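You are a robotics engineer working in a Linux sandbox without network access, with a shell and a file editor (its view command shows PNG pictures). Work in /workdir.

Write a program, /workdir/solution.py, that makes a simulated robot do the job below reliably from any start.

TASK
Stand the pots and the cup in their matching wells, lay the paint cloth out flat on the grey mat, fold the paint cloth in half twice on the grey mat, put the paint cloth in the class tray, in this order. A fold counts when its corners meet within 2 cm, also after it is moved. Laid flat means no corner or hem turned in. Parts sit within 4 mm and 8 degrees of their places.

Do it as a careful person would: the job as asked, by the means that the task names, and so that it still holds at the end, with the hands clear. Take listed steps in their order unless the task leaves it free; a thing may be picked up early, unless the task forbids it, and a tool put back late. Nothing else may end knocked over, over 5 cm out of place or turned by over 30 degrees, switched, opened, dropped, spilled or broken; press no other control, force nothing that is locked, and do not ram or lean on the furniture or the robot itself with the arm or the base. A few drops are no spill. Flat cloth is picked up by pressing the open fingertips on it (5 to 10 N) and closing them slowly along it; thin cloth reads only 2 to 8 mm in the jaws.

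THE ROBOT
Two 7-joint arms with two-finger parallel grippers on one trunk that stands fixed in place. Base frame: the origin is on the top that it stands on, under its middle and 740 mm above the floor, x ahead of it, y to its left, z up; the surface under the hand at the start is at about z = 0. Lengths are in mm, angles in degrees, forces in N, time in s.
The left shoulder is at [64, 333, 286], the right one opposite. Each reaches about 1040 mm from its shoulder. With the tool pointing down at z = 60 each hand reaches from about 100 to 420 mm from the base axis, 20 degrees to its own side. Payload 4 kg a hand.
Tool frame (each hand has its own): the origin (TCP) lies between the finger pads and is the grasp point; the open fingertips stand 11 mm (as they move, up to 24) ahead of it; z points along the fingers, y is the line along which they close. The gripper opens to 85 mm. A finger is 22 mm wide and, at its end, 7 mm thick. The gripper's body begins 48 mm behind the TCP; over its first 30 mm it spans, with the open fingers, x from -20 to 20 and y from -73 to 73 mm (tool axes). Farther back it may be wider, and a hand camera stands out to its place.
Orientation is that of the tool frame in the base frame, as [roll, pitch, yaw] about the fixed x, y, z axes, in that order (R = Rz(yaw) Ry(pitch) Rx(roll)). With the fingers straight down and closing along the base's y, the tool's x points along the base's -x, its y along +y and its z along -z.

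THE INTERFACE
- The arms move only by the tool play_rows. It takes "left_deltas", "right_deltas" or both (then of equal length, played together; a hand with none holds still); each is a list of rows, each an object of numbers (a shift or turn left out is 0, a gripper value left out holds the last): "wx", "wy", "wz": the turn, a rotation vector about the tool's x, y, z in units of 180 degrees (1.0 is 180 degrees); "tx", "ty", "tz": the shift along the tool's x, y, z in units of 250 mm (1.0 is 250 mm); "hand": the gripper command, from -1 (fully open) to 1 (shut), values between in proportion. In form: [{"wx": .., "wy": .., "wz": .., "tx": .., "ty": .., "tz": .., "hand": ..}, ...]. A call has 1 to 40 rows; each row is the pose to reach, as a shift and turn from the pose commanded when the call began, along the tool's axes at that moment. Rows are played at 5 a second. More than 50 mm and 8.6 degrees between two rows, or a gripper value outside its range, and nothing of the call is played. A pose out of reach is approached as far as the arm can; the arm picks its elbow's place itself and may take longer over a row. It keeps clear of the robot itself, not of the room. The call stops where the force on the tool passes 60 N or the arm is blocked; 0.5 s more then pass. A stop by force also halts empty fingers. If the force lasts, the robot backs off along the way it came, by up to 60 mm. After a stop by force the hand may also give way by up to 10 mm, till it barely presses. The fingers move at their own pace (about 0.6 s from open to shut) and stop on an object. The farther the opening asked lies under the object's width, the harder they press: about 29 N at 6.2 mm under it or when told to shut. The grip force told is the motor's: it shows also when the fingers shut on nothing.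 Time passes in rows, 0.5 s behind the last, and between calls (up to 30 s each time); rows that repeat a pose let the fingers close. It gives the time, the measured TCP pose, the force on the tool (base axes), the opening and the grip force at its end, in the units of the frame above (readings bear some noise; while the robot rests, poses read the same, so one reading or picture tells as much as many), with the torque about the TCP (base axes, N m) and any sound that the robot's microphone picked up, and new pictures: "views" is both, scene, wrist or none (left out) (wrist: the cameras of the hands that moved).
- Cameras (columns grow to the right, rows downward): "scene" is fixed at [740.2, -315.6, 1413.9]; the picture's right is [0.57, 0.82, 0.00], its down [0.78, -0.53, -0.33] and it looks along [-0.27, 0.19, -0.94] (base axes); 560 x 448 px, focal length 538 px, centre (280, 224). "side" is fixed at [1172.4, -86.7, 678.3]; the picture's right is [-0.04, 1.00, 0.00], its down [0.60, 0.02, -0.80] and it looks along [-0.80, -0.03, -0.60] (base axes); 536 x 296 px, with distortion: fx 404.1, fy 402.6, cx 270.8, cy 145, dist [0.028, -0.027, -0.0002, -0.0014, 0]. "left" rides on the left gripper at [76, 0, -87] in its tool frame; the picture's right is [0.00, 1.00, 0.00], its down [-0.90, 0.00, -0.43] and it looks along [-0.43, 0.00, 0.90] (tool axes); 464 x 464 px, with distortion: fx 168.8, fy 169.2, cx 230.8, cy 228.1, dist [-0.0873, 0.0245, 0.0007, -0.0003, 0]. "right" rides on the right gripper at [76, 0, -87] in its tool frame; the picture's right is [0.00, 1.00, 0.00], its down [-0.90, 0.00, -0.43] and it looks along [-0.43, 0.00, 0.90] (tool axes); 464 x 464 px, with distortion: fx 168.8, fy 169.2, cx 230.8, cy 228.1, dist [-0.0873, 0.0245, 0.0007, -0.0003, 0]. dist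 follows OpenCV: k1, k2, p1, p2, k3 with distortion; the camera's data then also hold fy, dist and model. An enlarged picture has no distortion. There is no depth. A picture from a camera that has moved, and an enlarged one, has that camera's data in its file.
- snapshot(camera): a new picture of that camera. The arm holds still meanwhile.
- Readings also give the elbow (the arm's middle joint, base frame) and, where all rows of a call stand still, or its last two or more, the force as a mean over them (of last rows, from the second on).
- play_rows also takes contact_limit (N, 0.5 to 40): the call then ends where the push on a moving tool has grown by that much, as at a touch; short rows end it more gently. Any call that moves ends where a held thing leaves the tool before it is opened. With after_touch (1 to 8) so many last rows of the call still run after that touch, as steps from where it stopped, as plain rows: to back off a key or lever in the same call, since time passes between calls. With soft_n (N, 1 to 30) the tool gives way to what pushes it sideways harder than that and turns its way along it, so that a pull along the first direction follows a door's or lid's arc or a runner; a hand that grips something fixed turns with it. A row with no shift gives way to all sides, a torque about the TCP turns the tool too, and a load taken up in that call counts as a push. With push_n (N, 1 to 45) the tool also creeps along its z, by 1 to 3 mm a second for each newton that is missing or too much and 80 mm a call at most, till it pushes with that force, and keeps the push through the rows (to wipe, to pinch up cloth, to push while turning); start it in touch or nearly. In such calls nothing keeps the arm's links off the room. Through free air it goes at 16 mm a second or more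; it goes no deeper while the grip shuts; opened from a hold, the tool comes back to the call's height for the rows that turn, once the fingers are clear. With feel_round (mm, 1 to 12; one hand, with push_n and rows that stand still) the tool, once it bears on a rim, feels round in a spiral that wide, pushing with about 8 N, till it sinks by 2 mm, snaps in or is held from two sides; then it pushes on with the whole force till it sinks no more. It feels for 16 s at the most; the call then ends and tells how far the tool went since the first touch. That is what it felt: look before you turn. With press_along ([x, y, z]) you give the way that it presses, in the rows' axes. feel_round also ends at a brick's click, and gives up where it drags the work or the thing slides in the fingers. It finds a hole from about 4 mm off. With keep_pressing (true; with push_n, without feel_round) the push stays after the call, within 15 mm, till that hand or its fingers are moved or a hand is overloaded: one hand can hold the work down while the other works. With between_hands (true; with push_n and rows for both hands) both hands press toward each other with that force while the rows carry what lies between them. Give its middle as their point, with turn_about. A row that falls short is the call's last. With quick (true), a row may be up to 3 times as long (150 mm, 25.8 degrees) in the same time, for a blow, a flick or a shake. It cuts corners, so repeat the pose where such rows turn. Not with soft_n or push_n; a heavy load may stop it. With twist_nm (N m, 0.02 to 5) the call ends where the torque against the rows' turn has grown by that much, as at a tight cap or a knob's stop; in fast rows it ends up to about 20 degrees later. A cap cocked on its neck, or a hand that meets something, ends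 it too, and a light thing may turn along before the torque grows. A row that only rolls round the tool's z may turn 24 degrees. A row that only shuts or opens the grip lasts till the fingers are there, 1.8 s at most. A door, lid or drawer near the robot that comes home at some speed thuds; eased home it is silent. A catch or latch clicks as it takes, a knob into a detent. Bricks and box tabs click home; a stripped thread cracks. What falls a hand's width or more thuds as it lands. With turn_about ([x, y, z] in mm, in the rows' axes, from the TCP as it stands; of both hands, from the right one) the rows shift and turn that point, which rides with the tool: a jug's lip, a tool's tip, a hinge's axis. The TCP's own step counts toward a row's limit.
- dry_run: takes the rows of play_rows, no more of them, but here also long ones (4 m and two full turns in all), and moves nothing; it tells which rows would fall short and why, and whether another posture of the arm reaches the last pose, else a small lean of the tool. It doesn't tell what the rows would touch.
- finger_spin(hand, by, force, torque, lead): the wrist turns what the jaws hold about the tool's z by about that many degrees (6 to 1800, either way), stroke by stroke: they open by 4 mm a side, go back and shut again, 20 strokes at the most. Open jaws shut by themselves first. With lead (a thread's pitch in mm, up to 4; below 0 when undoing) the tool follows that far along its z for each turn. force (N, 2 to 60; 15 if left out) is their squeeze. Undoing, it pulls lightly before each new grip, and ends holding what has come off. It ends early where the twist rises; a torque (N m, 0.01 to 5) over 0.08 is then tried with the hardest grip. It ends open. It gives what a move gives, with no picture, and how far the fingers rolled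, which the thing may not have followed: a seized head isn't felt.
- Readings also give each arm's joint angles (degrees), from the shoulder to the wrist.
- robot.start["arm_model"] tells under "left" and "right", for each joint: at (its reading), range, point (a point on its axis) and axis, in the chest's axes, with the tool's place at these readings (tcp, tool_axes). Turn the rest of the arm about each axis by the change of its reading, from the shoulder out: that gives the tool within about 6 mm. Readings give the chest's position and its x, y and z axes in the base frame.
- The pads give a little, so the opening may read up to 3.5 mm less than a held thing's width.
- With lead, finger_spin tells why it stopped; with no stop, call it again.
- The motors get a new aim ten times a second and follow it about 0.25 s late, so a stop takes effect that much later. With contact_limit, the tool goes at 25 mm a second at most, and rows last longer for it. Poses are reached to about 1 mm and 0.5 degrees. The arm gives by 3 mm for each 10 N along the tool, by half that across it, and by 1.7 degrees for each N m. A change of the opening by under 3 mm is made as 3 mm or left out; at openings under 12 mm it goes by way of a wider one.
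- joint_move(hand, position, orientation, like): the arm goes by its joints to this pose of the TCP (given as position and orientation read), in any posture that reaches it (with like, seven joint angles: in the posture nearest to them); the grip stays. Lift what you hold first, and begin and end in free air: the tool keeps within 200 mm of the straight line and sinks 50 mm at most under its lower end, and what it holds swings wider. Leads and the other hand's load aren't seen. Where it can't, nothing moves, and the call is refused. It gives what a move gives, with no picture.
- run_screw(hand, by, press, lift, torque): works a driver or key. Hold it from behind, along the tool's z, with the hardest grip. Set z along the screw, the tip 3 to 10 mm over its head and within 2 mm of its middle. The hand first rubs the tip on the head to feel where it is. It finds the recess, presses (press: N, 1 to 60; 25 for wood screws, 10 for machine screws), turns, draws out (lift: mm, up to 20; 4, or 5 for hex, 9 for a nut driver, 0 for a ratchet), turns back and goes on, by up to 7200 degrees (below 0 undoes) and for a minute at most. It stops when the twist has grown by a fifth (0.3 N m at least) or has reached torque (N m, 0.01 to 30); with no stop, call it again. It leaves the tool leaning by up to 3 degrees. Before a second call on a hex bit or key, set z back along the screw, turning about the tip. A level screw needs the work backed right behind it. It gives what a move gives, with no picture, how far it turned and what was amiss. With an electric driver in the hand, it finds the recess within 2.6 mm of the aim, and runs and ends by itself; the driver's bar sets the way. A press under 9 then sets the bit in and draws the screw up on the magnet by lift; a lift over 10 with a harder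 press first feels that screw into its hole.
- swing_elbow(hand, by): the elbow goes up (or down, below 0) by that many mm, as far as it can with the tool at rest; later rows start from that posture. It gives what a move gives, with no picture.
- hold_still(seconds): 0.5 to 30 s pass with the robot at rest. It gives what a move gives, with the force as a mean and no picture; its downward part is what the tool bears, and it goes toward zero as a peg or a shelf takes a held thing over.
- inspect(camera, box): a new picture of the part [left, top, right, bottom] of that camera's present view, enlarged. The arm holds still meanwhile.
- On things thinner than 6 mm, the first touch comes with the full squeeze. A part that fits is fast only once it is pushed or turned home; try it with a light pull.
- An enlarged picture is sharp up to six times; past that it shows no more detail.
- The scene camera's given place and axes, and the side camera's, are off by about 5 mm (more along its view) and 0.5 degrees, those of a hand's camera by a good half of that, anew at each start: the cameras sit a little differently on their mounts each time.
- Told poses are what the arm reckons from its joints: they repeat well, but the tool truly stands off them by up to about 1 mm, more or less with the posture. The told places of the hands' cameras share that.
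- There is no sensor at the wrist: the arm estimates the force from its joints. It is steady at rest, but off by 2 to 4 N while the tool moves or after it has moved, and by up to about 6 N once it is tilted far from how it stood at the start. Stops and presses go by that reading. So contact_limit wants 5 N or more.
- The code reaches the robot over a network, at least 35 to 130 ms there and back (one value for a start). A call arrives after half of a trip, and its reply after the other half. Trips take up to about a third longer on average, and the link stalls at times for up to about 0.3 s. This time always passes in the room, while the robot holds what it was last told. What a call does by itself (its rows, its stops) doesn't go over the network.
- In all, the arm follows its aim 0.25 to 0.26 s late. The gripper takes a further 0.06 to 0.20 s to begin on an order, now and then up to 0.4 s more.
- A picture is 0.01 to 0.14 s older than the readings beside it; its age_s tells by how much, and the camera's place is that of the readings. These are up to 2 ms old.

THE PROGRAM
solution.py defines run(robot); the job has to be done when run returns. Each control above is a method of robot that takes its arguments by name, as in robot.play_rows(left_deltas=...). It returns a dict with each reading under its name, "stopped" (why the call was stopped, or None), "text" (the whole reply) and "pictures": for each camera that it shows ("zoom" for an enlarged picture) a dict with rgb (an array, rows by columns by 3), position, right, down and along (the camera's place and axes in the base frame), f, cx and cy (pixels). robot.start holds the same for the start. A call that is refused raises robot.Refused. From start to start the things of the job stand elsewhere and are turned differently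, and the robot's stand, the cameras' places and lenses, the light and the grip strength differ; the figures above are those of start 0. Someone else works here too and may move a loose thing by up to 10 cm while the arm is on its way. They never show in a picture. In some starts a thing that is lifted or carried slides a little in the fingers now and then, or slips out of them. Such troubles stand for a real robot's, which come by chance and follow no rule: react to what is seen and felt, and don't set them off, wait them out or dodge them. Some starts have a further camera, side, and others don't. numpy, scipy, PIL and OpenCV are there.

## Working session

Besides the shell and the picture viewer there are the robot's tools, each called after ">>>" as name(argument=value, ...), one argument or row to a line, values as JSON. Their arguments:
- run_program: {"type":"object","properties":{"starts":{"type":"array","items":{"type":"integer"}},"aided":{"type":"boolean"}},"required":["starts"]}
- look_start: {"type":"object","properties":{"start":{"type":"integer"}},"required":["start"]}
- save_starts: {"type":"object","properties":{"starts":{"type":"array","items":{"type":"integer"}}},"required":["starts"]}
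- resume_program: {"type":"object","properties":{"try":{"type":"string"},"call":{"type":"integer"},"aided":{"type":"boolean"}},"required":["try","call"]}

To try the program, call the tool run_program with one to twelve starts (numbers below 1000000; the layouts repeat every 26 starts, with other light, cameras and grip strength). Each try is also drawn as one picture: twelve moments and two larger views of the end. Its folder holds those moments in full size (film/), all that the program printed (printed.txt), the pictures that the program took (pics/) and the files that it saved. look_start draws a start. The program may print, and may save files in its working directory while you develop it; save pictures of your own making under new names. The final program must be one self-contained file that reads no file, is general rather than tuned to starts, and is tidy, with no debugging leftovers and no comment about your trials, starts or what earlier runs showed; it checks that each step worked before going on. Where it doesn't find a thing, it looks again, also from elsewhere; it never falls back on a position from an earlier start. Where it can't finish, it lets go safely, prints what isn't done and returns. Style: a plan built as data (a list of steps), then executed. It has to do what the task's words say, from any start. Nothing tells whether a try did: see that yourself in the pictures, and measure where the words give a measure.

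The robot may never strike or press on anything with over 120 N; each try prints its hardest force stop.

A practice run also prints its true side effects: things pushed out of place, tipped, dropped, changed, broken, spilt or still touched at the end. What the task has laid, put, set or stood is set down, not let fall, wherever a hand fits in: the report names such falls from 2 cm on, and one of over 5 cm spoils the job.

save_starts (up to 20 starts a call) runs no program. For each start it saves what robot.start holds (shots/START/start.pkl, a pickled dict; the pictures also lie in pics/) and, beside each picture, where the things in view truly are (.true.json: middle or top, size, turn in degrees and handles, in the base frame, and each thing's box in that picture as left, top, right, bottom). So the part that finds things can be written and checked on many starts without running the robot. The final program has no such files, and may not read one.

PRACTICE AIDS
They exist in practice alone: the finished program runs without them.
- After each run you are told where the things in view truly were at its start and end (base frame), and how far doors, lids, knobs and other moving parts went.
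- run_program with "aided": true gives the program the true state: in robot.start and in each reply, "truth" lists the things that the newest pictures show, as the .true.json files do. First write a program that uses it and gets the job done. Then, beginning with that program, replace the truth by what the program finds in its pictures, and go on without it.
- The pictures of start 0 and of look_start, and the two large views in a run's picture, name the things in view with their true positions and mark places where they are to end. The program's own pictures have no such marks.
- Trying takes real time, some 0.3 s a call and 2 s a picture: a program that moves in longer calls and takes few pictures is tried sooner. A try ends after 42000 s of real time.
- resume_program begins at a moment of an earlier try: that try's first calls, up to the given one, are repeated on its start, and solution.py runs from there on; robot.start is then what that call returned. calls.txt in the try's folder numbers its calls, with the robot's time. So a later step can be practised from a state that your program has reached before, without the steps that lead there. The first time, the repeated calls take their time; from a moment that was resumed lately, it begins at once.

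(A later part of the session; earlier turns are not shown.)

```bash
cd /workdir; cat src/c_rigid.py
```

```text
Vessel = collections.namedtuple("Vessel", "name paint foot rim height profile mouth squeeze")
Lie = collections.namedtuple("Lie", "centre axis score")
POTS = [Vessel(paint + " pot", paint, 13.6, 14.7, 44.0, ((0.79, 0.80), (13.6, 14.7)), 0.0, 6.5)
        for paint in ("black", "blue", "red", "yellow", "white")]
CUP = Vessel("cup", "green", 18.0, 22.3, 60.0, ((0.0, 1.0), (18.0, 22.3)), 20.0, 4.8)
UP = np.array([0.0, 0.0, 1.0])
TABLE = ((-100.0, -640.0), (720.0, 540.0))


class Tray:
    """The class tray. Its own axes: u from the wells to the open part, v along the wells."""

    TOP, FLOOR = 20.0, 6.0
    DOTS = np.array([(-68.0, -51.8 + 38.0 * k) for k in range(5)])
    POT_WELLS = DOTS - (24.0, 0.0)
    CUP_WELL = np.array([-90.0, -93.4])
    BAY, BAY_SIZE = np.array([27.0, 0.0]), np.array([174.0, 234.0])

    def __init__(self, centre, yaw, paints):
        self.centre, self.yaw, self.paints = np.array(centre, float), float(yaw), list(paints)

    @property
    def axes(self):
        return np.array([along(self.yaw), along(self.yaw + 90)])

    def place(self, uv):
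        return self.centre + np.asarray(uv, float) @ self.axes

    def local(self, xy):
        return (np.asarray(xy, float)[..., :2] - self.centre) @ self.axes.T

    def well(self, vessel):
        return self.place(self.CUP_WELL if vessel is CUP else self.POT_WELLS[self.paints.index(vessel.paint)])

    def dots(self):
        return np.column_stack([self.place(self.DOTS), np.full(5, self.TOP)])


def find_tray(views):
    """The tray by its row of five painted wells and the dots beside them, or None."""
    grid = Grid((150, -700), (700, 0), 3.0)
    paints = [pot.paint for pot in POTS]
    wells, dots = {}, {}
    for paint in paints:
        wells[paint] = np.zeros(grid.x.shape, np.float32)
        dots[paint] = np.zeros(grid.x.shape, np.float32)
        for view in views:
            seen = view.paints[paint] * view.clear
            floor = view.sample(seen, grid.points(Tray.FLOOR + 2))
            top = view.sample(seen, grid.points(Tray.TOP))
            wells[paint] += np.maximum(grid.ring_mean(floor, 9) - 2 * grid.ring_mean(floor, 26, 20), 0)
            dots[paint] += np.maximum(grid.ring_mean(top, 3.1) - 2 * grid.ring_mean(top, 12, 8), 0)
    best = (0.0, None)
    for yaw in np.arange(-45.0, 45.1, 2.5):
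        axes = Tray((0, 0), yaw, paints).axes
        middle = Tray.POT_WELLS[2]

        def moved(image, uv):
            return ndimage.shift(image, -np.round((uv - middle) @ axes / grid.step), order=0)

        marks = np.array([[np.sqrt(moved(wells[p], well) + moved(dots[p], dot)) for p in paints]
                          for well, dot in zip(Tray.POT_WELLS, Tray.DOTS)])
        place, score = grid.peak(marks.max(axis=1).sum(axis=0))
        if score > best[0]:
            row, column = np.round(grid.cell(place)).astype(int)
            fit = marks[:, :, row, column]
            order = optimize.linear_sum_assignment(-fit)[1]
            if np.sort(fit[range(5), order])[1] > 0.35:
                best = (score, Tray(place - middle @ axes, yaw, [paints[k] for k in order]))
    return best[1]


def vessel_map(view, vessel, grid):
    """How well this vessel, standing at each place of the grid, matches the view."""
    seen = view.paints[vessel.paint] * view.clear
    top = view.sample(seen, grid.points(vessel.height))
    body = view.sample(seen, grid.points(vessel.height / 2))
    inside = 0.75 * grid.ring_mean(top, vessel.rim - 2) + 0.25 * grid.ring_mean(body, vessel.foot - 4)
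    beside = grid.ring_mean(top, vessel.rim + 12, vessel.rim + 4)
    sides = grid.ring_mean(body, vessel.rim + 30, vessel.rim + 20)
    sides += grid.ring_mean(view.sample(view.paints["teal"], grid.points(vessel.height)), 60, 20)
    return np.maximum(inside - 0.4 * beside - 1.5 * np.maximum(beside - 0.3, 0) - 2 * np.maximum(sides - 0.15, 0), 0)


def find_vessel(views, vessel, grid, barred):
    """The likeliest place of a standing vessel outside the barred circles, and how sure that is."""
    maps = [ndimage.maximum_filter(vessel_map(view, vessel, grid), 3) for view in views]
    looks = sum(view.sample(view.clear, grid.points(vessel.height)) for view in views)
    score = (np.max(maps, axis=0) + sum(maps)) / (1 + np.maximum(looks, 1))
    for x, y, radius in barred:
        score[np.hypot(grid.x - x, grid.y - y) < radius] = 0
    return grid.peak(cv2.blur(score, (3, 3)))


def find_dots(view, tray, reach):
    """The pixels of those of the tray's dots that show near where they are expected."""
    found = {}
    for k, (dot, paint) in enumerate(zip(tray.dots(), tray.paints)):
        grid = Grid.around(dot, reach + 14, 0.5)
        points = grid.points(Tray.TOP)
        seen = view.sample(view.paints[paint] * view.clear, points)
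        score = grid.ring_mean(seen, 3.0) - grid.ring_mean(seen, 8.0, 6.0)
        place, sure = grid.peak(score * (np.hypot(grid.x - dot[0], grid.y - dot[1]) < reach))
        if sure < 0.6:
            continue
        colour = view.sample(view.rgb, points)
        for _ in range(2):
            distance = np.hypot(grid.x - place[0], grid.y - place[1])
            wood = np.median(colour[(distance > 5.8) & (distance < 7.0)], axis=0)
            tint = np.median(colour[distance < 2.5], axis=0) - wood
            weight = ramp((colour - wood) @ tint / (tint @ tint), 0.25, 0.75) * (distance < 6.5)
            place = np.array([(weight * grid.x).sum(), (weight * grid.y).sum()]) / max(weight.sum(), 1e-6)
        if 35 < weight.sum() * grid.step ** 2 < 85:
            found[k] = view.pixels(at(place, Tray.TOP))
    return found


def fit_tray(tray, sightings, with_mount):
    """The tray that fits the dots seen, the camera's error on its mount, and the worst miss in pixels."""
    def parts(x):
        return Tray(x[:2], x[2], tray.paints), (x[3:] if with_mount else np.zeros(6))

    def misses(x):
        fitted, error = parts(x)
        return np.concatenate([view.remounted(error).pixels(fitted.dots()[k]) - pixel
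                               for view, dots in sightings for k, pixel in dots.items()])

    def cost(x):
        return np.concatenate([misses(x) / 0.25, parts(x)[1] / (3.0, 3.0, 3.0, 0.3, 0.3, 0.3)])

    x = optimize.least_squares(cost, [*tray.centre, tray.yaw] + [0.0] * 6 * with_mount, loss="soft_l1").x
    return *parts(x), float(np.abs(misses(x)).max())


def outline(view, vessel, centres, axes):
    """The pixels round the vessel for each of many poses, and which of them are in sight."""
    def rows(values):
        return np.broadcast_to(values, (len(centres), np.shape(values)[-1]))

    toward = view.position - centres
    level = (toward * axes).sum(axis=1, keepdims=True)
    distance = np.linalg.norm(toward - level * axes, axis=1, keepdims=True) + 1e-6
    front = (toward - level * axes) / distance
    level = level + vessel.height / 2
    ratio = (vessel.foot + (vessel.rim - vessel.foot) * level / vessel.height) / distance
    side = np.arccos(np.clip(ratio, -1, 1))
    up, sweep = np.linspace(0.03, 0.97, 14), np.linspace(0.03, 0.97, 16)
    radius = np.interp(up, *vessel.profile)
    top_end = np.where(level > vessel.height, 2 * np.pi - side, -side)
    foot_end = np.where(level < 0, side - 2 * np.pi, side)
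    parts = [(side + 0 * up, radius, up, ratio < 1),
             (side + (top_end - side) * sweep, vessel.rim + 0 * sweep, 1 + 0 * sweep, (ratio < 1) | (level > 0)),
             (-side + 0 * up, radius[::-1], up[::-1], ratio < 1),
             (-side + (foot_end + side) * sweep, vessel.foot + 0 * sweep, 0 * sweep, (ratio < 1) | (level < 0))]
    if vessel.mouth:
        parts.append((np.linspace(0, 6.0, 22), np.full(22, vessel.mouth), np.ones(22), level > vessel.height + 10))
    curves = []
    for angle, reach, share, shown in parts:
        angle, reach, share = (rows(values)[..., None] for values in (angle, reach, share))
        points = (centres[:, None] + (share - 0.5) * vessel.height * axes[:, None]
                  + reach * (np.cos(angle) * front[:, None] + np.sin(angle) * np.cross(axes, front)[:, None]))
        curves.append((view.pixels(points), shown))
    return curves


def agreement(view, vessel, centres, axes, width):
    """How well the vessel's outline lies on edges of the view, with its paint inside, in each pose."""
    def read(image, pixels):
        pixels = pixels.astype(np.float32)
        return cv2.remap(image, pixels[..., 0], pixels[..., 1], cv2.INTER_LINEAR, borderValue=0)

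    middle = view.pixels(centres)[:, None]
    paint, total, length = view.paints[vessel.paint], 0.0, 0.0
    for number, (pixels, shown) in enumerate(outline(view, vessel, centres, axes)):
        step = np.gradient(pixels, axis=1)
        size = np.linalg.norm(step, axis=2) + 1e-6
        normal = step[..., ::-1] * (1, -1) / size[..., None]
        normal *= width * np.sign((normal * (pixels - middle)).sum(axis=2, keepdims=True))
        inner, outer = pixels - normal, pixels + normal
        value = np.sqrt(np.linalg.norm(read(view.shade, inner) - read(view.shade, outer), axis=2))
        if number < 4:
            value += 0.25 * (read(paint, inner) + read(paint, (pixels + middle) / 2) - 2 * read(paint, pixels + 2 * normal))
        weight = size * shown
        total += (weight * np.where(read(view.clear, pixels) > 0.99, value, 0.45)).sum(axis=1)
        length += weight.sum(axis=1)
    return total / length


def fit_vessel(views, vessel, centre, axis, spread, rounds=9):
    """The centre and axis that agree best with the views, near the given ones, and that agreement.

    spread tells how far to search: level, in height, and in the axis' direction."""
    chance = np.random.default_rng(0)
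    for scale in 0.62 ** np.arange(rounds):
        centres = centre + chance.normal(size=(240, 3)) * (spread[0], spread[0], spread[1]) * scale
        axes = axis + chance.normal(size=(240, 3)) * spread[2] * scale
        axes /= np.linalg.norm(axes, axis=1, keepdims=True)
        score = np.mean([agreement(view, vessel, centres, axes, max(1.0, 3.5 * scale)) for view in views], axis=0)
        best = np.argsort(-score)[:8]
        centre, axis = centres[best].mean(axis=0), unit(axes[best].mean(axis=0))
    return Lie(centre, axis, float(score[best[0]]))


def lid_step(views, lie):
    """How much more a pot's outline steps out at the end its axis points to than at the other."""
    places = np.concatenate([first + np.arange(5.0) for first in (-19.5, -8.0, 4.0, 15.5)])
    shifts, radii = np.meshgrid(places, np.arange(10.5, 17.5, 0.2))
    steps = []
    for view, sign in itertools.product(views, (-1, 1)):
        toward = view.position - lie.centre
        front = toward - (toward @ lie.axis) * lie.axis
        if norm(front) > 45:
            out = unit(sign * np.cross(lie.axis, unit(front)) + unit(front) * 14.0 / norm(front))
            shade = view.sample(view.shade, lie.centre + shifts[..., None] * lie.axis + radii[..., None] * out)
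            edges = np.linalg.norm(np.gradient(shade, axis=0), axis=2).reshape(len(radii), 4, -1).mean(axis=2)
            found = radii[np.argmax(edges, axis=0), 0]
            steps += [found[3] - found[2], found[1] - found[0]]
    return float(np.sum([step for step in steps if abs(step) < 2]))


def fit_any_lie(views, vessel, near):
    """The pose of a vessel that may stand, lean or lie, from close views from several sides."""
    grid = Grid.around(near, 70, 2.0)

    def blob(z):
        seen = [view.sample(view.paints[vessel.paint] * view.clear, grid.points(z)) for view in views]
        place, score = grid.peak(sum(grid.ring_mean(s, vessel.rim + 3) - grid.ring_mean(s, 50, 38) for s in seen))
        return score, at(place, z)

    centre = max(map(blob, range(16, 90, 6)), key=lambda found: found[0])[1]
    ways = [UP, -UP] + [unit(at(along(a), rise)) for a in range(0, 360, 45) for rise in (0.0, 1.0)]
    starts = [(centre, way) for way in ways] + [(centre - vessel.height / 3 * UP, UP)]
    fits = sorted((fit_vessel(views, vessel, *start, (8, 8, 0.25), 6) for start in starts), key=lambda fit: -fit.score)
    best = max((fit_vessel(views, vessel, fit.centre, sign * fit.axis, (1.5, 2, 0.08), 7)
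                for fit in fits[:3] for sign in (1, -1)), key=lambda fit: fit.score)
    if not vessel.mouth and lid_step(views, best) < (0 if abs(best.axis[2]) < 0.9 else -1.5 * best.axis[2]):
        best = fit_vessel(views, vessel, best.centre, -best.axis, (1, 1, 0.05), 6)
    return best
```

```bash
cd /workdir; cat src/d_pots.py; cat src/e4.py
```

```text
CAMERA_ON_TOOL = np.array([76.0, 0.0, -87.0])
PARK = {"left": Pose((400, 540, 330), 150), "right": Pose((460, -470, 330), 110)}
REST = Pose((420, -250, 250), 180)
ROBOT_POSTS = np.array([(0, 0, 48, 50), (52, -11, 15, 105), (52, 11, 15, 105), (25, 0, 28, 105), (-10, 0, 28, 200),
                        (-50, 0, 32, 400), (-100, 0, 50, 900), (60, -330, 58, 340), (60, 330, 58, 340)], float)
SURVEY_LOOKS = [[((400, -330), 90), ((290, -130), 130)],
                [((520, -150), 90), ((360, -430), 60), ((230, -30), 170)],
                [((560, -400), 120), ((400, 50), 120), ((300, -200), 200)]]
TILTS = (0, -4, 4, *range(-56, -7, 8), *range(8, 57, 8))


def other(hand):
    return HANDS[hand == "left"]


def look_pose(hand, target, height, yaw):
    """The pose in which the hand's camera stands straight over a place."""
    pose = Pose((0, 0, 0), yaw)
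    return wound(hand, pose.but(p=at(target, height) - pose.axes @ CAMERA_ON_TOOL))


def tool_pose(hand, point, yaw, tilt, depth):
    """The pose with a point this far ahead of the TCP, tilted about the line along which the jaws close."""
    pose = Pose((0, 0, 0), yaw, tilt * along(yaw))
    return wound(hand, pose.but(p=point - depth * pose.axes[:, 2]))


@functools.lru_cache
def hand_balls(gap):
    """Balls (x, y, z, radius in the tool frame) that cover the open hand and the wrist."""
    balls = [(0, 0, -68, 21), (76, 0, -87, 25), (40, 0, -100, 25), (0, 0, -112, 38), (0, 0, -145, 46),
             (0, 0, -190, 50), (60, 0, -170, 35), (0, 0, -250, 50), (0, 0, -310, 60)]
    for side in (-1, 1):
        balls += [(x, side * (gap / 2 + 3.5), z, 4) for x in (-8, 0, 8) for z in (20, 12)]
        balls += [(0, side * (gap / 2 + 6), -2, 12), (0, side * (gap / 2 + 16), -32, 18)]
        balls += [(0, side * y, -68, 21) for y in (25, 48)]
    return np.array(balls, float)


def clearance(pose, gap, posts):
    """The least room between the hand and upright posts (x, y, radius, top)."""
    balls = hand_balls(gap)
    centres = pose.p + balls[:, :3] @ pose.axes.T
    beside = np.hypot(centres[:, :1] - posts[:, 0], centres[:, 1:2] - posts[:, 1]) - posts[:, 2]
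    above = centres[:, 2:] - posts[:, 3]
    distance = np.where((beside > 0) | (above > 0), np.hypot(np.maximum(beside, 0), np.maximum(above, 0)),
                        np.maximum(beside, above))
    return float((distance - balls[:, 3:]).min(initial=1000.0))


def cloth_posts(views):
    """Upright posts that fill the heap of cloth."""
    grid = Grid(*TABLE, 4.0)
    seen = [view.sample(view.clear, grid.points()) for view in views]
    tops = np.zeros(grid.x.shape)
    for z in (5, 20, 35):
        cloth = [view.sample(np.maximum(view.paints["beige"], view.paints["red"]), grid.points(z)) for view in views]
        likely = np.min([1 - shown * (1 - share) for shown, share in zip(seen, cloth)], axis=0) * np.max(seen, axis=0)
        labels, _ = ndimage.label(ndimage.binary_opening(cv2.blur(likely, (3, 3)) > 0.4, np.ones((3, 3))))
        tops[labels == 1 + np.argmax(np.bincount(labels.ravel(), minlength=2)[1:])] = z + 10
    tops = np.maximum(tops, np.minimum(80, 8 * ndimage.distance_transform_edt(tops > 0)))
    keep = (tops > 0) & (np.indices(tops.shape) % 2 == 0).all(axis=0)
    return np.column_stack([grid.x[keep], grid.y[keep], np.full(keep.sum(), 7.0), tops[keep]])


class Hold:
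    """How a vessel sits in a hand: at which of its heights, how far ahead of the TCP, and at what tilt."""

    def __init__(self, hand, vessel, lie, yaw, tilt, slope, depth):
        self.hand, self.vessel, self.tilt, self.slope, self.depth = hand, vessel, tilt, slope, depth
        self.level = vessel.height / 2 if slope else vessel.height - 14
        self.hang = math.hypot(vessel.height / 2, vessel.rim) if slope else self.level
        self.width = 2 * float(np.interp((self.level + 11) / vessel.height, *vessel.profile))
        self.open = round(2 * vessel.rim + 16)
        self.point = lie.centre + (self.level - vessel.height / 2) * lie.axis
        self.grasp = tool_pose(hand, self.point, yaw, tilt, depth)

    def pose(self, point, yaw, slope):
        """The hand's pose that has the held point there, with the vessel at that slope."""
        return tool_pose(self.hand, point, yaw, self.tilt - self.slope + slope, self.depth)


Goal = collections.namedtuple("Goal", "point yaw slope in_well")


class PotWork:
    """Stands the pots and the cup in their wells."""

    def __init__(self, rig):
        self.rig = rig
        self.tray = None
        self.lies = {}
        self.stood = set()
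        self.upset = set()
        self.ruled_out = collections.defaultdict(list)
        self.cloth = np.zeros((0, 4))

    def way_to(self, hand, pose):
        """A way for the hand that stays above everything on the table."""
        here = self.rig.pose(hand)
        if norm((pose.p - here.p)[:2]) < 15 and abs(pose.yaw - here.yaw) < 15:
            return [pose]
        lifted = here.but(z=max(here.p[2], 115))
        return [lifted] + swing(hand, lifted, pose.but(z=max(pose.p[2], 115))) + [pose]

    def look(self, hand, pose, gap=None):
        self.rig.move({hand: self.way_to(hand, pose)}, gap=gap, rest=1, views="wrist")
        return self.rig.view(hand)

    def park(self, hand):
        if norm(self.rig.pose(hand).p - PARK[hand].p) > 30:
            self.rig.move({hand: self.way_to(hand, PARK[hand])})

    def barred(self, vessel):
        """Circles in which the vessel isn't looked for from afar."""
        wells = [(*self.tray.well(v), 36) for v in POTS + [CUP] if v is vessel or vessel not in self.upset]
        return wells + [post[:3] for post in ROBOT_POSTS] + self.ruled_out[vessel]

    def survey(self, looks):
        """Looks over the table from above and notes where the vessels and the cloth are."""
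        rig, views = self.rig, []
        for target, yaw in looks:
            here = {hand: rig.pose(hand) for hand in HANDS}
            goal = {"right": look_pose("right", target, 400, yaw), "left": PARK["left"]}
            rig.move({hand: [here[hand].but(z=max(here[hand].p[2], 150)), goal[hand]] for hand in HANDS},
                     gap=FULL_GAP, rest=1, views="wrist")
            views.append(rig.view("right"))
        self.cloth = cloth_posts(views)
        self.tray = self.tray or find_tray(views)
        for vessel in (set(POTS + [CUP]) - self.stood) if self.tray else ():
            place, sure = find_vessel(views, vessel, Grid(*TABLE, 3.0), self.barred(vessel))
            log("survey", vessel.name, place, round(sure, 2), true_xy(rig, vessel))  #D
            if sure > 0.35:
                self.lies[vessel] = Lie(at(place, vessel.height / 2), UP, 0.0)

    def look_at_tray(self, yaw, height=205.0):
        view = self.look("right", look_pose("right", self.tray.dots()[2], height, yaw))
        dots = find_dots(view, self.tray, 10)
        if len(dots) < 3:
            self.tray = find_tray([view]) or self.tray
            dots = find_dots(view, self.tray, 10)
        return view, dots

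    def find_wells(self):
        """Finds the tray; its marks, seen closely from several sides, also tell how the camera sits."""
        for looks in SURVEY_LOOKS:
            self.survey(looks)
            sightings = []
            for yaw, height in ((90, 260), (90, 190), (175, 190), (260, 200)) if self.tray else ():
                view, dots = self.look_at_tray(yaw, height)
                if len(dots) >= 3:
                    sightings.append((view, dots))
                    self.tray = fit_tray(self.tray, sightings[-1:], False)[0]
            if len(sightings) >= 2:
                tray, mount, miss = fit_tray(self.tray, sightings, True)
                log("tray", tray.centre.round(2), round(tray.yaw, 2), tray.paints, mount.round(2), miss)  #D
                if miss < 2:
                    self.tray, self.rig.mount["right"] = tray, mount
                    return
            self.tray = None
        raise Trouble("the tray's wells weren't found")

    def check_tray(self):
        """Looks where the tray is now, and returns that view."""
        yaw = self.tray.yaw + (90 if self.rig.pose("right").yaw < 180 else 270)
        for height in (205, 380, 205):
            view, dots = self.look_at_tray(yaw, height)
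            if len(dots) >= 3 and height < 300:
                tray = fit_tray(self.tray, [(view, dots)], False)[0]
                log("  tray check", len(dots), (tray.dots() - self.tray.dots())[[0, 4], :2].round(1).tolist())  #D
                if np.abs(tray.dots() - self.tray.dots()).max() > 0.8:
                    self.tray = tray
                break
        return view

    def tray_stays(self):
        """Whether the marks that show past the held vessel are still where they were."""
        view = self.rig.view("right")
        misses = [norm(pixel - view.pixels(self.tray.dots()[k])) for k, pixel in find_dots(view, self.tray, 10).items()]
        log("  dots", np.round(misses, 2))  #D
        return bool(misses) and np.median(misses) < 2.5

    def posts(self, but):
        """The table, the tray and the other vessels."""
        posts = [(300, 0, 2000, 0), (*self.tray.place(Tray.BAY), 135, Tray.FLOOR)]
        posts += [(*self.tray.place((u, v)), 15, Tray.TOP) for u in (-106, -90, -74) for v in np.linspace(-109, 109, 15)]
        walls = [(117, v) for v in range(-120, 121, 6)] + [(u, v) for u in range(-60, 120, 6) for v in (-120, 120)]
        posts += [(*self.tray.place(uv), 4, Tray.TOP) for uv in walls]
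        for vessel, lie in self.lies.items():
            radius = vessel.rim + 1 + norm(lie.axis[:2]) * vessel.height / 3
            posts += [(*lie.centre[:2], radius, lie.centre[2] + vessel.height / 2)] * (vessel is not but)
        posts += [(*self.tray.well(v), v.rim + 1, v.height + Tray.FLOOR) for v in self.stood - {but}]
        return np.array(posts, float)

    def holds(self, hand, vessel, lie):
        """The ways to grip the vessel that leave room for the hand, each with its cost."""
        slope = math.degrees(math.acos(np.clip(lie.axis[2], -1, 1)))
        turns = [(heading(lie.axis), slope), (heading(lie.axis) + 180, -slope)]
        if abs(lie.axis[2]) > 0.98:
            turns = [(yaw, end) for yaw in range(0, 360, 10) for end in ((0,) if slope < 90 else (180, -180))]
        posts, here, found = self.posts(vessel), self.rig.pose(hand), []
        for (yaw, slope), tilt, depth in itertools.product(turns, TILTS, (13, 17, 21, 24)[:4 if len(turns) == 2 else 3]):
            hold = Hold(hand, vessel, lie, yaw, tilt, slope, depth)
            spare = posture(hand, hold.grasp)[1]
            if spare < 2 or depth == 17 and not slope:
                continue
            room, own, soft = (clearance(hold.grasp, hold.open, near) for near in (posts, ROBOT_POSTS, self.cloth))
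            if room > 1.5 and own > -14:
                found.append((2.0 * max(14 - room, 0) * (not slope) + 1.5 * max(20 - own, 0) + 3.0 * max(8 - soft, 0)
                              + 0.5 * abs(tilt) + 0.08 * max(18 - spare, 0) ** 2 + 2.0 * (depth - 13)
                              + 0.03 * abs(hold.grasp.yaw - here.yaw), hold))
        return sorted(found, key=lambda option: option[0])

    def best_goal(self, hold, wells=True):
        """Where to take a held vessel, with the cost: its well, else upright on the mat, else lying there."""
        vessel, posts, options = hold.vessel, self.posts(hold.vessel), []
        if wells and hold.hand == "right" and not hold.slope:
            point = at(self.tray.well(vessel), Tray.FLOOR + hold.level)
            options += [(0, Goal(point, self.tray.yaw + turn, 0, True)) for turn in (90, 270)]
        for spot in (self.tray.place((u, v)) for v in (310, 390) for u in (-60, -150, 30)):
            if all(norm(lie.centre[:2] - spot) > 90 for v, lie in self.lies.items() if v is not vessel):
                bearing = heading(spot - SHOULDER[hold.hand][:2])
                options += [(100, Goal(at(spot, hold.level), bearing + turn, 0, False)) for turn in range(30, 331, 30)]
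                options += [(200, Goal(at(spot, vessel.rim), bearing + turn, math.copysign(90, hold.slope), False))
                            for turn in (90, 270) if hold.slope]
        ranked = sorted(((cost + 0.05 * abs(hold.pose(*goal[:3]).yaw - hold.grasp.yaw), goal) for cost, goal in options
                         if abs(hold.tilt - hold.slope + goal.slope) < 73), key=lambda option: option[0])
        for cost, goal in ranked:
            poses = [hold.pose(goal.point, goal.yaw, slope) for slope in (goal.slope, hold.slope)]
            if (min(posture(hold.hand, pose)[1] for pose in poses) > (6 if goal.in_well else 14)
                    and clearance(poses[0], round(hold.width + 10), posts) > 1):
                return cost, goal
        return math.inf, None

    def carry_way(self, hold, start, goal):
        """The way of a held vessel to over its goal, just clear of what stands between."""
        hand, options = hold.hand, []
        posts = np.vstack([self.posts(hold.vessel), self.cloth])
        over = hold.pose(goal.point, goal.yaw, hold.slope)
        round_the_heap = hold.pose(at(self.tray.place((-80, 160)), 0), goal.yaw, hold.slope)
        for stops in ([start, over], [start, round_the_heap, over])[:1 + goal.in_well]:
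            way = [start] + [pose for a, b in zip(stops, stops[1:]) for pose in swing(hand, a, b)]
            poses = [a.toward(b, share) for a, b in zip(way, way[1:]) for share in np.linspace(0, 1, 6)]
            line = np.array([pose.p + hold.depth * pose.axes[:, 2] for pose in poses])[:, :2]
            gaps = np.linalg.norm(line[:, None] - posts[:, :2], axis=2) - posts[:, 2] - hold.vessel.rim
            close = gaps.min(axis=0) < np.clip(np.minimum(gaps[0], gaps[-1]) - 4, 2, 20)
            z = posts[close, 3].max() + 10 + hold.hang - hold.depth * start.axes[2, 2]
            z = max(z, hold.grasp.p[2] + 12)
            while z < 200 and min(clearance(pose.but(z=z), round(hold.width), posts) for pose in poses[::2]) < 7:
                z += 10
            options.append((z + 0.15 * np.linalg.norm(np.diff(line, axis=0), axis=1).sum(), [p.but(z=z) for p in way]))
        way = min(options, key=lambda option: option[0])[1]
        if goal.slope != hold.slope:
            high = at(goal.point, hold.hang + 10)
            way += [hold.pose(high, goal.yaw, slope) for slope in np.linspace(hold.slope, goal.slope, 5)]
        return way

    def plan(self, hand, vessel, lie):
        """A hold and a goal for which the robot finds the whole way in reach, or None."""
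        holds, refused = self.holds(hand, vessel, lie), []
        while holds and len(refused) < 12:
            options = []
            for cost, hold in holds:
                if options and cost > min(option[0] for option in options):
                    break
                more, goal = self.best_goal(hold)
                options.append((cost + more, hold, goal))
            _, hold, goal = min(options, key=lambda option: option[0])
            if goal is None:
                break
            log("  try", hand, round(hold.grasp.yaw), hold.tilt, round(hold.slope), hold.depth, goal, round(_, 1))  #D
            way = self.way_to(hand, hold.grasp.shifted(50 * UP)) + [hold.grasp]
            if self.rig.reachable({hand: way + self.carry_way(hold, hold.grasp, goal) + [hold.pose(*goal[:3])]}):
                return hold, goal
            refused.append(hold)
            if len(refused) != 2 or not self.rig.reset_elbow(hand, PARK[hand] if hand == "left" else REST):
                holds = [(cost, h) for cost, h in holds
                         if abs(h.grasp.yaw - hold.grasp.yaw) > 25 or abs(h.tilt - hold.tilt) > 10]
        return None

    def sight(self, hold, lie):
        """Hovers over a standing vessel and tells where the hand's camera sees it, or None."""
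        vessel = hold.vessel
        view = self.look(hold.hand, hold.grasp.but(z=vessel.height + 50), hold.open)
        place, sure = find_vessel([view], vessel, Grid.around(lie.centre, 170, 2.0), self.barred(vessel))
        seen = fit_vessel([view], vessel, at(place, vessel.height / 2), UP, (5, 0, 0))
        log("  sight", vessel.name, round(sure, 2), seen.centre.round(1), round(seen.score, 2), true_xy(self.rig, vessel))  #D
        return seen if sure > 0.4 and seen.score > (0.75 if norm(seen.centre - lie.centre) < 30 else 0.5) else None

    def examine(self, vessel, near):
        """Looks at a vessel closely from three sides; returns how it lies, or None."""
        hand, views = "right", []
        posts, target = np.vstack([self.posts(vessel), self.cloth, ROBOT_POSTS]), at(near, 25)
        poses = [tool_pose(hand, target, yaw, tilt, depth) for yaw in range(0, 360, 20)
                 for tilt in range(-40, 41, 10) for depth in (85, 130)]
        poses = [pose for pose in poses if posture(hand, pose)[1] > 10 and clearance(pose, FULL_GAP, posts) > 20]
        for _ in range(9):
            def merit(pose):
                camera = pose.p + pose.axes @ CAMERA_ON_TOOL - target
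                apart = min((norm(unit(camera) - unit(view.position - target)) for view in views), default=0.0)
                return (min(apart, 0.7) + 0.5 * min(unit(camera)[2], 0.85) - norm(camera) / 400
                        - norm(pose.lean) / 300 - abs(pose.yaw - self.rig.pose(hand).yaw) / 1200)

            if len(views) == 3 or not poses:
                break
            pose = max(poses, key=merit)
            poses = [p for p in poses if abs(p.yaw - pose.yaw) > 25 or norm(p.lean - pose.lean) > 15]
            if self.rig.reachable({hand: self.way_to(hand, pose)}):
                views.append(self.look(hand, pose, FULL_GAP))
        lie = fit_any_lie(views, vessel, near) if len(views) > 1 else None
        log("  examine", vessel.name, len(views), lie, true_xy(self.rig, vessel))  #D
        return lie if lie and lie.score > 0.72 else None

    def lower(self, hand, pose):
        """Goes down to a pose or to the first touch; returns how high above the pose that was."""
        for _ in range(4):
            before = self.rig.now[hand + "_ft_force"][2]
            stopped = self.rig.move({hand: pose}, speed=25, contact_limit=8)
            if not stopped or self.rig.now[hand + "_ft_force"][2] > min(before + 3, 4):
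                break
        return self.rig.pose(hand).p[2] - pose.p[2]

    def grip(self, hold):
        """Closes the hand on the vessel; tells whether it holds it."""
        rig, hand = self.rig, hold.hand
        rig.move({hand: self.way_to(hand, hold.grasp.shifted(32 * UP))}, gap=hold.open)
        if self.lower(hand, hold.grasp) < 4:
            rig.move({hand: hold.grasp}, gap=hold.width - hold.vessel.squeeze, rest=1)
            if self.holding(hold) and rig.gap(hand) < 2 * hold.vessel.rim + 3:
                return True
        self.let_go(hold)
        return False

    def holding(self, hold):
        return self.rig.gap(hold.hand) > hold.width - hold.vessel.squeeze + 1.8

    def let_go(self, hold):
        here = self.rig.pose(hold.hand)
        gap = 2 * hold.vessel.rim + 10
        self.rig.play({hold.hand: [(here, gap)] * 2 + [(here.shifted(k * 15 * UP), gap) for k in (1, 2, 4)]})

    def insert(self, hold, goal):
        """Lowers the held vessel into its well; tells whether it went in."""
        rig, hand = self.rig, hold.hand
        if not self.tray_stays():
            self.check_tray()
            goal = goal._replace(point=at(self.tray.well(hold.vessel), goal.point[2]),
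                                 yaw=goal.yaw + wrap(2 * (self.tray.yaw + 90 - goal.yaw)) / 2)
            rig.move({hand: self.way_to(hand, hold.pose(*goal[:3]).shifted(60 * UP))})
        floor = hold.pose(*goal[:3]).shifted(-2 * UP)
        height = self.lower(hand, floor)
        log("  insert height", round(height, 2))  #D
        if 12 < height < 32 and self.holding(hold):
            down = [float(v) for v in rig.pose(hand).axes.T @ -UP]
            rig.move({hand: rig.pose(hand)}, rest=1, push_n=10, feel_round=4, press_along=down)
            return rig.pose(hand).p[2] - floor.p[2] < max(12, height - 10)
        return height <= 12

    def move_vessel(self, hold, goal):
        """Takes the vessel to its goal; returns the place at which it was set down, or None."""
        rig, hand = self.rig, hold.hand
        if not self.grip(hold):
            return hold.point
        while goal:
            rig.move({hand: self.carry_way(hold, rig.pose(hand), goal)}, speed=170, rest=1, views="wrist")
            log("  over goal", goal.point.round(1), true_xy(rig, hold.vessel))  #D
            if not self.holding(hold):
                break
            if not goal.in_well:
                self.lower(hand, hold.pose(*goal[:3]).shifted(-4 * UP))
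            elif not self.insert(hold, goal) and self.holding(hold):
                log("  insert failed")  #D
                rig.move({hand: rig.pose(hand).shifted(20 * UP)})
                goal = self.best_goal(hold, wells=False)[1]
                continue
            held = self.holding(hold)
            self.let_go(hold)
            return goal.point if held else None
        log("  DROPPED")  #D
        self.let_go(hold)
        return None

    def is_seated(self, vessel, view):
        """Whether the view shows the vessel upright in its well."""
        shown = vessel._replace(height=vessel.height + Tray.FLOOR - Tray.TOP, foot=vessel.foot + 1.2)
        centre = at(self.tray.well(vessel), Tray.TOP + shown.height / 2)
        lie = fit_vessel([view], shown, centre, UP, (3, 0, 0))
        log("  seated?", vessel.name, (lie.centre - centre)[:2].round(1), round(lie.score, 2), true_xy(self.rig, vessel))  #D
        return lie.score > 0.7 and norm(lie.centre - centre) < 4

    def locate(self, vessel, searches):
        """Searches for a vessel whose place isn't known; at last it may be at its own well."""
        self.survey(SURVEY_LOOKS[searches % len(SURVEY_LOOKS)])
        if vessel in self.upset and (vessel not in self.lies or searches % 2):
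            self.lies[vessel] = Lie(at(self.tray.well(vessel), vessel.height / 2), UP, 0.0)

    def stand(self, vessel):
        searches = 0
        for _ in range(24):
            if vessel not in self.lies:
                self.locate(vessel, searches)
                searches += 1
                continue
            lie = noted = self.lies.pop(vessel)
            if vessel in self.upset:
                if norm(noted.centre[:2] - self.tray.centre) < 200 and self.is_seated(vessel, self.check_tray()):
                    self.stood.add(vessel)
                    return
                lie = self.examine(vessel, noted.centre)
                if lie is None:
                    self.ruled_out[vessel].append((*noted.centre[:2], 25))
                    continue
            plan = self.plan("right", vessel, lie)
            if plan is None:
                self.park("right")
                plan = self.plan("left", vessel, lie)
            if plan is None:
                self.ruled_out[vessel].append((*lie.centre[:2], 25))
                continue
            hold, goal = plan
            if vessel not in self.upset:
                lie = self.sight(hold, noted)
                if lie is None or norm(lie.centre - noted.centre) > 15:
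                    self.lies[vessel] = lie or noted
                    self.upset |= {vessel} if lie is None else set()
                    self.park("left")
                    continue
                hold = Hold(hold.hand, vessel, lie, hold.grasp.yaw, hold.tilt, 0, hold.depth)
            place = self.move_vessel(hold, goal)
            self.park("left")
            self.ruled_out[vessel].clear()
            self.upset.add(vessel)
            if place is not None:
                self.lies[vessel] = Lie(at(place, vessel.height / 2), UP, 0.0)
        raise Trouble("the %s isn't in its well" % vessel.name)
def run(robot):
    g = Rig(robot); W = PotWork(g)
    W.find_wells()
    for v in [CUP] + POTS:
        try: W.stand(v)
        except Trouble as e:
            print('trouble', e)
    log('POTS DONE', len(W.stood))
```

```bash
cd /workdir; cat looks.py dev.py; ls runs/014_start8 runs/014_start8/pics | head -120; tail -50 runs/014_start8/log.txt | cut -c1-420
```

```text
import sys,glob,os,re,json,numpy as np,cv2,dev
ns=dev.load('a_motion','b_camera')
run=sys.argv[1]; rows=[]; step=float(os.environ.get('STEP',2.3)); sel=os.environ.get('SEL')
for d in sorted(glob.glob(f'runs/{run}_start*'),key=lambda d:int(d.split('start')[1])):
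    if len(sys.argv)>2 and d.split('start')[1] not in sys.argv[2:]: continue
    ims=[]; L=open(d+'/log.txt').read(); looks=re.findall(r"LOOK (\w+).*\n.*?'centre': (\[.*?\]).*own_corners': (\[\[.*?\]\]).*?'lies_open': ([\d.]+)",L)
    for f,(tag,c,C,o) in zip(sorted(glob.glob(d+'/pics/*_zoom.png')),looks):
        if sel and not re.match(sel,tag): continue
        P=dev.pic(f); v=ns['View'](P); c=np.array(eval(c))[:2]; R=float(os.environ.get('R',270)); G=ns['Grid'](c-R,c+R,step)
        im=v.sample(v.rgb,G.points(2)).astype(np.uint8)[::-1,::-1].copy()
        for k,p in enumerate(eval(C)):
            q=(np.array(im.shape[:2])-1-G.cell(p)); cv2.circle(im,(int(q[1]),int(q[0])),3,[(0,255,0),(0,255,255),(0,0,255),(255,0,255)][k],1)
        cv2.putText(im,f"{d.split('start')[1]} {tag} {o}",(3,14),0,0.45,(255,255,0),1); ims.append(im)
    rows.append(ims)
n=max(map(len,rows)); z=np.zeros_like(rows[0][0])
if os.environ.get('COLS'): dev.save('a.png',dev.tiles([i for r in rows for i in r],int(os.environ['COLS'])))
else: dev.save('a.png',dev.tiles([i for r in rows for i in r+[z]*(n-len(r))],n))
import pickle, json, glob, os, sys
import numpy as np, cv2
def load(*parts):
    ns={}
    src=''.join(open(f'/workdir/src/{p}.py').read() for p in parts)
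    exec(compile(src,'parts','exec'),ns); return ns
def shot(i): return pickle.load(open(f'/workdir/shots/{i}/start.pkl','rb'))
def true(i):
    T={}
    for f in glob.glob(f'/workdir/shots/{i}/pics/*.true.json'):
        for t in json.load(open(f))['things']:
            n=t['name'].split()[0]
            if n=='class': n='tray' if 'centre' in t else 'floor'
            T[n]=t
    return T
def pic(f):
    f=f[:-4] if f.endswith('.png') else f
    d=json.load(open(f+'.json')); d['rgb']=cv2.imread(f+'.png')[...,::-1].copy(); return d
def save(f,im): cv2.imwrite('/workdir/v/'+f,np.ascontiguousarray(np.clip(im,0,255).astype(np.uint8)[...,::-1]) if im.ndim==3 else im)
def tiles(ims,cols):
    H=max(i.shape[0] for i in ims);W=max(i.shape[1] for i in ims)
    M=np.zeros(((len(ims)+cols-1)//cols*H,cols*W,3),np.uint8)
    for k,i in enumerate(ims):
        if i.ndim==2: i=np.dstack([i]*3)
        M[k//cols*H:k//cols*H+i.shape[0],k%cols*W:k%cols*W+i.shape[1]]=np.clip(i,0,255)
    return M
import re
def runviews(run,ns,hand='right',gap=None):
    """wrist views of a run with the mount from its log; .tcp is worked out from the camera"""
    m=np.zeros(6); gaps=[]
    for l in open(f'/workdir/runs/{run}/log.txt'):
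        if l.startswith('tray ') and hand=='right': m=np.array(re.findall(r'\[(.*?)\]',l)[2].split(),float)
        if l.startswith('mount '+hand): m=np.array(re.findall(r'\[(.*?)\]',l)[0].split(),float)
        q=re.search(hand[0]+r':\[(.*?)\] F\[(.*?)\] g([\d.]+)',l)
        if q and l.rstrip().endswith(('right','left')): gaps.append((np.array(q[1].split(','),float),float(q[3]),float(re.search(r't=([\d.]+)',l)[1])))
    out=[]
    for f in sorted(glob.glob(f'/workdir/runs/{run}/pics/*_{hand}.png'))[1:]:
        P=pic(f); d,a=np.array(P['down']),np.array(P['along']); x=-0.9026*d-0.4305*a; z=-0.4305*d+0.9026*a
        tcp=np.array(P['position'])-76*x+87*z
        g=min(gaps,key=lambda g:np.linalg.norm(g[0]-tcp))
        v=ns['View'](P,g[1]).remounted(m); v.name=os.path.basename(f)[:3]; v.tcp=tcp; v.gap=g[1]; v.t=g[2]; out.append(v)
    return out
runs/014_start8:
calls.txt
film
film.png
log.txt
pics
printed.txt
solution.py

runs/014_start8/pics:
000_left.json
000_left.png
000_right.json
000_right.png
000_scene.json
000_scene.png
000_side.json
000_side.png
014_left.json
014_left.png
014_right.json
014_right.png
016_zoom.json
016_zoom.png
025_left.json
025_left.png
025_right.json
025_right.png
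028_left.json
028_left.png
028_right.json
028_right.png
031_left.json
031_left.png
031_right.json
031_right.png
033_zoom.json
033_zoom.png
040_left.json
040_left.png
040_right.json
040_right.png
043_left.json
043_left.png
043_right.json
043_right.png
046_left.json
046_left.png
046_right.json
046_right.png
048_zoom.json
048_zoom.png
055_left.json
055_left.png
055_right.json
055_right.png
058_left.json
058_left.png
058_right.json
058_right.png
061_left.json
061_left.png
061_right.json
061_right.png
062_zoom.json
062_zoom.png
071_left.json
071_left.png
071_right.json
071_right.png
072_left.json
072_left.png
072_right.json
072_right.png
073_left.json
073_left.png
073_right.json
073_right.png
076_left.json
076_left.png
076_right.json
076_right.png
078_zoom.json
078_zoom.png
085_left.json
085_left.png
085_right.json
085_right.png
086_left.json
086_left.png
086_right.json
086_right.png
087_left.json
087_left.png
087_right.json
087_right.png
090_left.json
090_left.png
090_right.json
090_right.png
091_zoom.json
091_zoom.png
097_right.json
097_right.png
098_right.json
098_right.png
100_right.json
100_right.png
102_left.json
102_left.png
102_right.json
102_right.png
103_zoom.json
103_zoom.png
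   dry: every row is in reach
     . t=120.8 R917 l:[564.9,118.8,71.3] F[2,-2,0] g50.4 q[21,46,-3,83,2,51,-21] r:[320.0,138.2,68.9] F[0,-2,0] g49.9 q[40,51,-38,85,35,56,89] 
     . t=121.8 R921 r:[320.1,136.0,30.7] F[1,-1,-1] g49.9 q[41,54,-36,86,37,51,88] l:[563.7,119.9,30.2] F[0,0,1] g50.4 q[21,50,-2,85,3,46,-21] 
     . t=130.4 R1028 r:[321.2,136.7,26.0] F[0,-1,4] g3.2 q[41,55,-35,87,38,50,87] l:[565.2,119.1,25.9] F[1,-1,4] g2.4 q[21,50,-3,84,3,46,-21] 
PINCH 50 {'right': 3.2, 'left': 2.4}
     . t=131.4 R1050 r:[320.8,135.8,54.0] F[0,0,-2] g3.2 q[40,52,-37,86,36,54,88] l:[564.2,120.2,53.7] F[2,0,-1] g2.4 q[21,48,-3,84,2,49,-20] right left
  TRUE cloth {'centre': [444.0, 127.0, 7.0], 'top_z': 45.0, 'own_corners': [[317.0, 311.0, 1.0], [296.0, -37.0, 5.0], [570.0, -52.0, 1.0], [589.0, 293.0, 5.0]], 'lies_open': 0.89}
     . t=135.1 R1118 r:[303.0,-17.9,217.4] F[0,-1,1] g3.2 q[16,25,-49,102,21,63,103] l:[546.0,-34.7,217.5] F[1,0,0] g2.4 q[36,45,-3,55,2,79,-35] right left
  TRUE cloth {'centre': [425.0, -29.0, 104.0], 'top_z': 209.0, 'own_corners': [[287.0, -26.0, 11.0], [288.0, -27.0, 12.0], [562.0, -43.0, 14.0], [559.0, -33.0, 12.0]], 'lies_open': 0.07}
     . t=139.3 R1211 r:[317.5,235.2,28.3] F[-1,-1,0] g3.2 q[50,63,-35,64,35,63,90] l:[560.6,220.4,28.7] F[1,-2,2] g2.4 q[10,47,-3,92,4,41,-12] right left
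  TRUE cloth {'centre': [435.0, 141.0, 2.0], 'top_z': 20.0, 'own_corners': [[291.0, 58.0, 1.0], [292.0, 55.0, 6.0], [567.0, 41.0, 3.0], [567.0, 41.0, 1.0]], 'lies_open': 0.49}
     . t=142.5 R1259 r:[319.1,249.6,87.6] F[1,-2,0] g45.1 q[52,60,-36,57,33,71,93] l:[562.1,234.1,89.4] F[1,0,0] g45.6 q[9,41,-3,90,3,49,-10] 
     . t=146.9 R1281 l:[400.7,540.1,330.1] F[1,-1,1] g85.1 q[-28,12,5,88,-1,80,33] r:[387.9,92.6,363.6] F[0,-1,-2] g85.1 q[46,33,-14,52,8,96,-5] right left
LOOK fold1 146.9
  TRUE cloth {'centre': [435.0, 141.0, 2.0], 'top_z': 14.0, 'own_corners': [[291.0, 58.0, 1.0], [292.0, 55.0, 6.0], [567.0, 41.0, 3.0], [567.0, 41.0, 1.0]], 'lies_open': 0.51}
MISMATCH1 3 0
  plan 84 [-0.99842108  0.05617251] {'right': (87, [-1.0, -12.0]), 'left': (267, [1.0, 12.0])}
   dry: every row is in reach
     . t=153.8 R1311 l:[440.2,233.8,72.1] F[2,-1,1] g46.4 q[5,32,1,117,-24,33,-71] r:[429.9,59.8,72.3] F[1,-1,-1] g46.1 q[49,41,12,96,-28,38,-112] 
     . t=154.8 R1320 r:[429.7,57.2,34.2] F[0,0,0] g46.1 q[48,45,10,98,-29,33,-110] l:[439.7,233.8,34.3] F[1,-1,1] g46.4 q[4,37,-1,118,-26,27,-68] 
     . t=163.7 R1611 r:[430.9,59.3,28.7] F[0,-1,3] g6.7 q[47,45,9,98,-30,32,-109] l:[440.9,234.8,27.2] F[2,-2,2] g4.5 q[4,38,0,118,-26,26,-68] 
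PINCH 46 {'right': 6.7, 'left': 4.5}
     . t=165.0 R1653 r:[429.5,58.8,53.4] F[1,0,-1] g6.7 q[50,43,13,96,-28,37,-113] l:[441.5,233.5,54.1] F[1,-1,1] g4.5 q[8,34,3,118,-24,30,-72] right left
  TRUE cloth {'centre': [435.0, 141.0, 10.0], 'top_z': 48.0, 'own_corners': [[312.0, 58.0, 2.0], [313.0, 57.0, 6.0], [543.0, 42.0, 4.0], [543.0, 41.0, 1.0]], 'lies_open': 0.43}
     . t=168.2 R1730 r:[579.6,50.7,156.3] F[1,-1,-1] g6.7 q[40,49,17,62,-24,67,-113] l:[589.1,226.1,156.8] F[2,-3,1] g4.5 q[10,38,9,82,-18,62,-81] right left
  TRUE cloth {'centre': [585.0, 134.0, 74.0], 'top_z': 150.0, 'own_corners': [[568.0, 46.0, 5.0], [564.0, 42.0, 11.0], [595.0, 43.0, 11.0], [590.0, 45.0, 6.0]], 'lies_open': 0.07}
     . t=171.8 R1829 r:[388.6,61.1,31.1] F[2,-1,4] g7.7 q[52,43,10,103,-30,29,-113] l:[397.1,236.3,29.4] F[4,-2,2] g4.8 q[4,35,-2,126,-28,20,-67] right left
  TRUE cloth {'centre': [449.0, 141.0, 5.0], 'top_z': 23.0, 'own_corners': [[512.0, 46.0, 1.0], [497.0, 40.0, 1.0], [510.0, 44.0, 6.0], [513.0, 45.0, 3.0]], 'lies_open': 0.25}
     . t=176.6 R1918 r:[373.7,61.4,87.5] F[1,0,-1] g44.8 q[57,36,15,102,-26,37,-118] l:[383.6,237.0,88.0] F[1,-1,1] g44.5 q[8,25,3,126,-24,31,-72] 
     . t=181.6 R1935 l:[398.6,540.7,329.5] F[1,-1,0] g85.1 q[-25,12,10,88,-2,80,34] r:[389.6,86.5,363.4] F[-1,-1,1] g84.8 q[46,32,-11,54,6,95,-4] right left
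LOOK fold2 181.6
  TRUE cloth {'centre': [450.0, 140.0, 4.0], 'top_z': 22.0, 'own_corners': [[512.0, 45.0, 1.0], [497.0, 40.0, 1.0], [511.0, 44.0, 7.0], [513.0, 45.0, 2.0]], 'lies_open': 0.26}
MISMATCH2 17
  plan 3 3.220142753335921 {'right': (177, [-0.0, 0.0])}
   dry: every row is in reach
     . t=185.2 R1947 r:[389.4,148.8,70.7] F[0,0,1] g44.0 q[56,50,1,74,-1,56,-58] 
     . t=186.2 R1955 r:[388.4,149.0,33.7] F[-1,-1,1] g44.0 q[56,53,2,76,-1,51,-58] 
     . t=190.7 R2038 r:[389.9,149.1,29.7] F[-1,-2,6] g9.1 q[56,53,2,76,-1,50,-58] 
PINCH 44 {'right': 9.1}
     . t=191.9 R2055 r:[388.6,149.1,54.5] F[0,-1,0] g8.3 q[56,51,2,76,-1,53,-58] right
  TRUE cloth {'centre': [449.0, 144.0, 8.0], 'top_z': 39.0, 'own_corners': [[517.0, 52.0, 1.0], [502.0, 46.0, 1.0], [504.0, 57.0, 10.0], [518.0, 53.0, 3.0]], 'lies_open': 0.25}
     . t=198.7 R2145 r:[676.8,-310.9,173.1] F[0,-1,0] g1.9 q[3,48,2,57,-1,75,-1] right
  TRUE cloth {'centre': [647.0, -237.0, 54.0], 'top_z': 154.0, 'own_corners': [[627.0, -60.0, 1.0], [620.0, -353.0, 1.0], [705.0, -351.0, 15.0], [616.0, -136.0, 1.0]], 'lies_open': 0.29}
     . t=202.8 R2216 r:[472.7,-311.4,37.0] F[1,0,2] g1.9 q[3,38,1,113,-1,30,-2] right
  TRUE cloth {'centre': [552.0, -244.0, 24.0], 'top_z': 66.0, 'own_corners': [[637.0, -92.0, 5.0], [610.0, -347.0, 27.0], [603.0, -370.0, 13.0], [612.0, -144.0, 1.0]], 'lies_open': 0.3}
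     . t=205.6 R2254 r:[472.6,-310.9,79.4] F[1,0,0] g49.6 q[3,32,1,111,-1,36,-2] 
     . t=208.0 R2264 l:[400.5,540.2,329.4] F[1,-1,1] g85.1 q[-24,12,10,88,-2,80,34] r:[419.8,-315.3,362.1] F[1,-1,0] g85.1 q[3,6,1,89,0,84,0] right left
LOOK tray 208.0
  TRUE cloth {'centre': [551.0, -243.0, 24.0], 'top_z': 66.0, 'own_corners': [[636.0, -90.0, 2.0], [608.0, -347.0, 27.0], [590.0, -372.0, 13.0], [612.0, -144.0, 1.0]], 'lies_open': 0.31}
MISMATCH3 286
```

```bash
cd /workdir; cat tile.py; cat runs/014_start8/calls.txt | cut -c1-150 | tail -45; python3 tile.py v/a.png 4 0.9 runs/014_start8/pics/{090,097,098,100}_right.png runs/014_start8/pics/{091_zoom,103_zoom}.png runs/014_start8/pics/08[67]_left.png; ls runs/014_start8/film
```

```text
import sys,cv2,numpy as np
# tile.py out cols scale files...
out,cols,sc=sys.argv[1],int(sys.argv[2]),float(sys.argv[3]); F=sys.argv[4:]
ims=[cv2.imread(f) for f in F]
ims=[cv2.resize(i,None,fx=sc,fy=sc,interpolation=cv2.INTER_AREA if sc<1 else cv2.INTER_CUBIC) for i in ims]
H=max(i.shape[0] for i in ims);W=max(i.shape[1] for i in ims)
rows=(len(ims)+cols-1)//cols
M=np.zeros((rows*H,cols*W,3),np.uint8)
for k,(i,f) in enumerate(zip(ims,F)):
    cv2.putText(i,f.split('/')[-1][:-4],(3,14),0,0.45,(0,255,255),1)
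    M[k//cols*H:k//cols*H+i.shape[0],k%cols*W:k%cols*W+i.shape[1]]=i
cv2.imwrite(out,M)
33 87.7 s play_rows
34 90.5 s play_rows
35 90.7 s inspect
36 90.9 s dry_run
37 94.9 s play_rows
38 96.0 s play_rows
39 98.8 s play_rows
40 99.9 s play_rows
41 103.3 s play_rows
42 104.9 s play_rows
43 109.6 s play_rows
44 112.2 s play_rows
45 115.2 s play_rows
46 115.4 s inspect
47 115.8 s dry_run
48 116.0 s dry_run
49 120.8 s play_rows
50 121.8 s play_rows
51 130.4 s play_rows
52 131.4 s play_rows
53 135.1 s play_rows
54 139.3 s play_rows
55 142.5 s play_rows
56 146.9 s play_rows
57 147.2 s inspect
58 147.4 s dry_run
59 153.8 s play_rows
60 154.8 s play_rows
61 163.7 s play_rows
62 165.0 s play_rows
63 168.2 s play_rows
64 171.8 s play_rows
65 176.6 s play_rows
66 181.6 s play_rows
67 181.8 s inspect
68 181.9 s dry_run
69 185.2 s play_rows
70 186.2 s play_rows
71 190.7 s play_rows
72 191.9 s play_rows
73 198.7 s play_rows
74 202.8 s play_rows
75 205.6 s play_rows
76 208.0 s play_rows
77 208.2 s inspect
00_0s.png
01_16s.png
02_35s.png
03_51s.png
04_71s.png
05_85s.png
06_103s.png
07_115s.png
08_139s.png
09_155s.png
10_186s.png
11_208s.png
```

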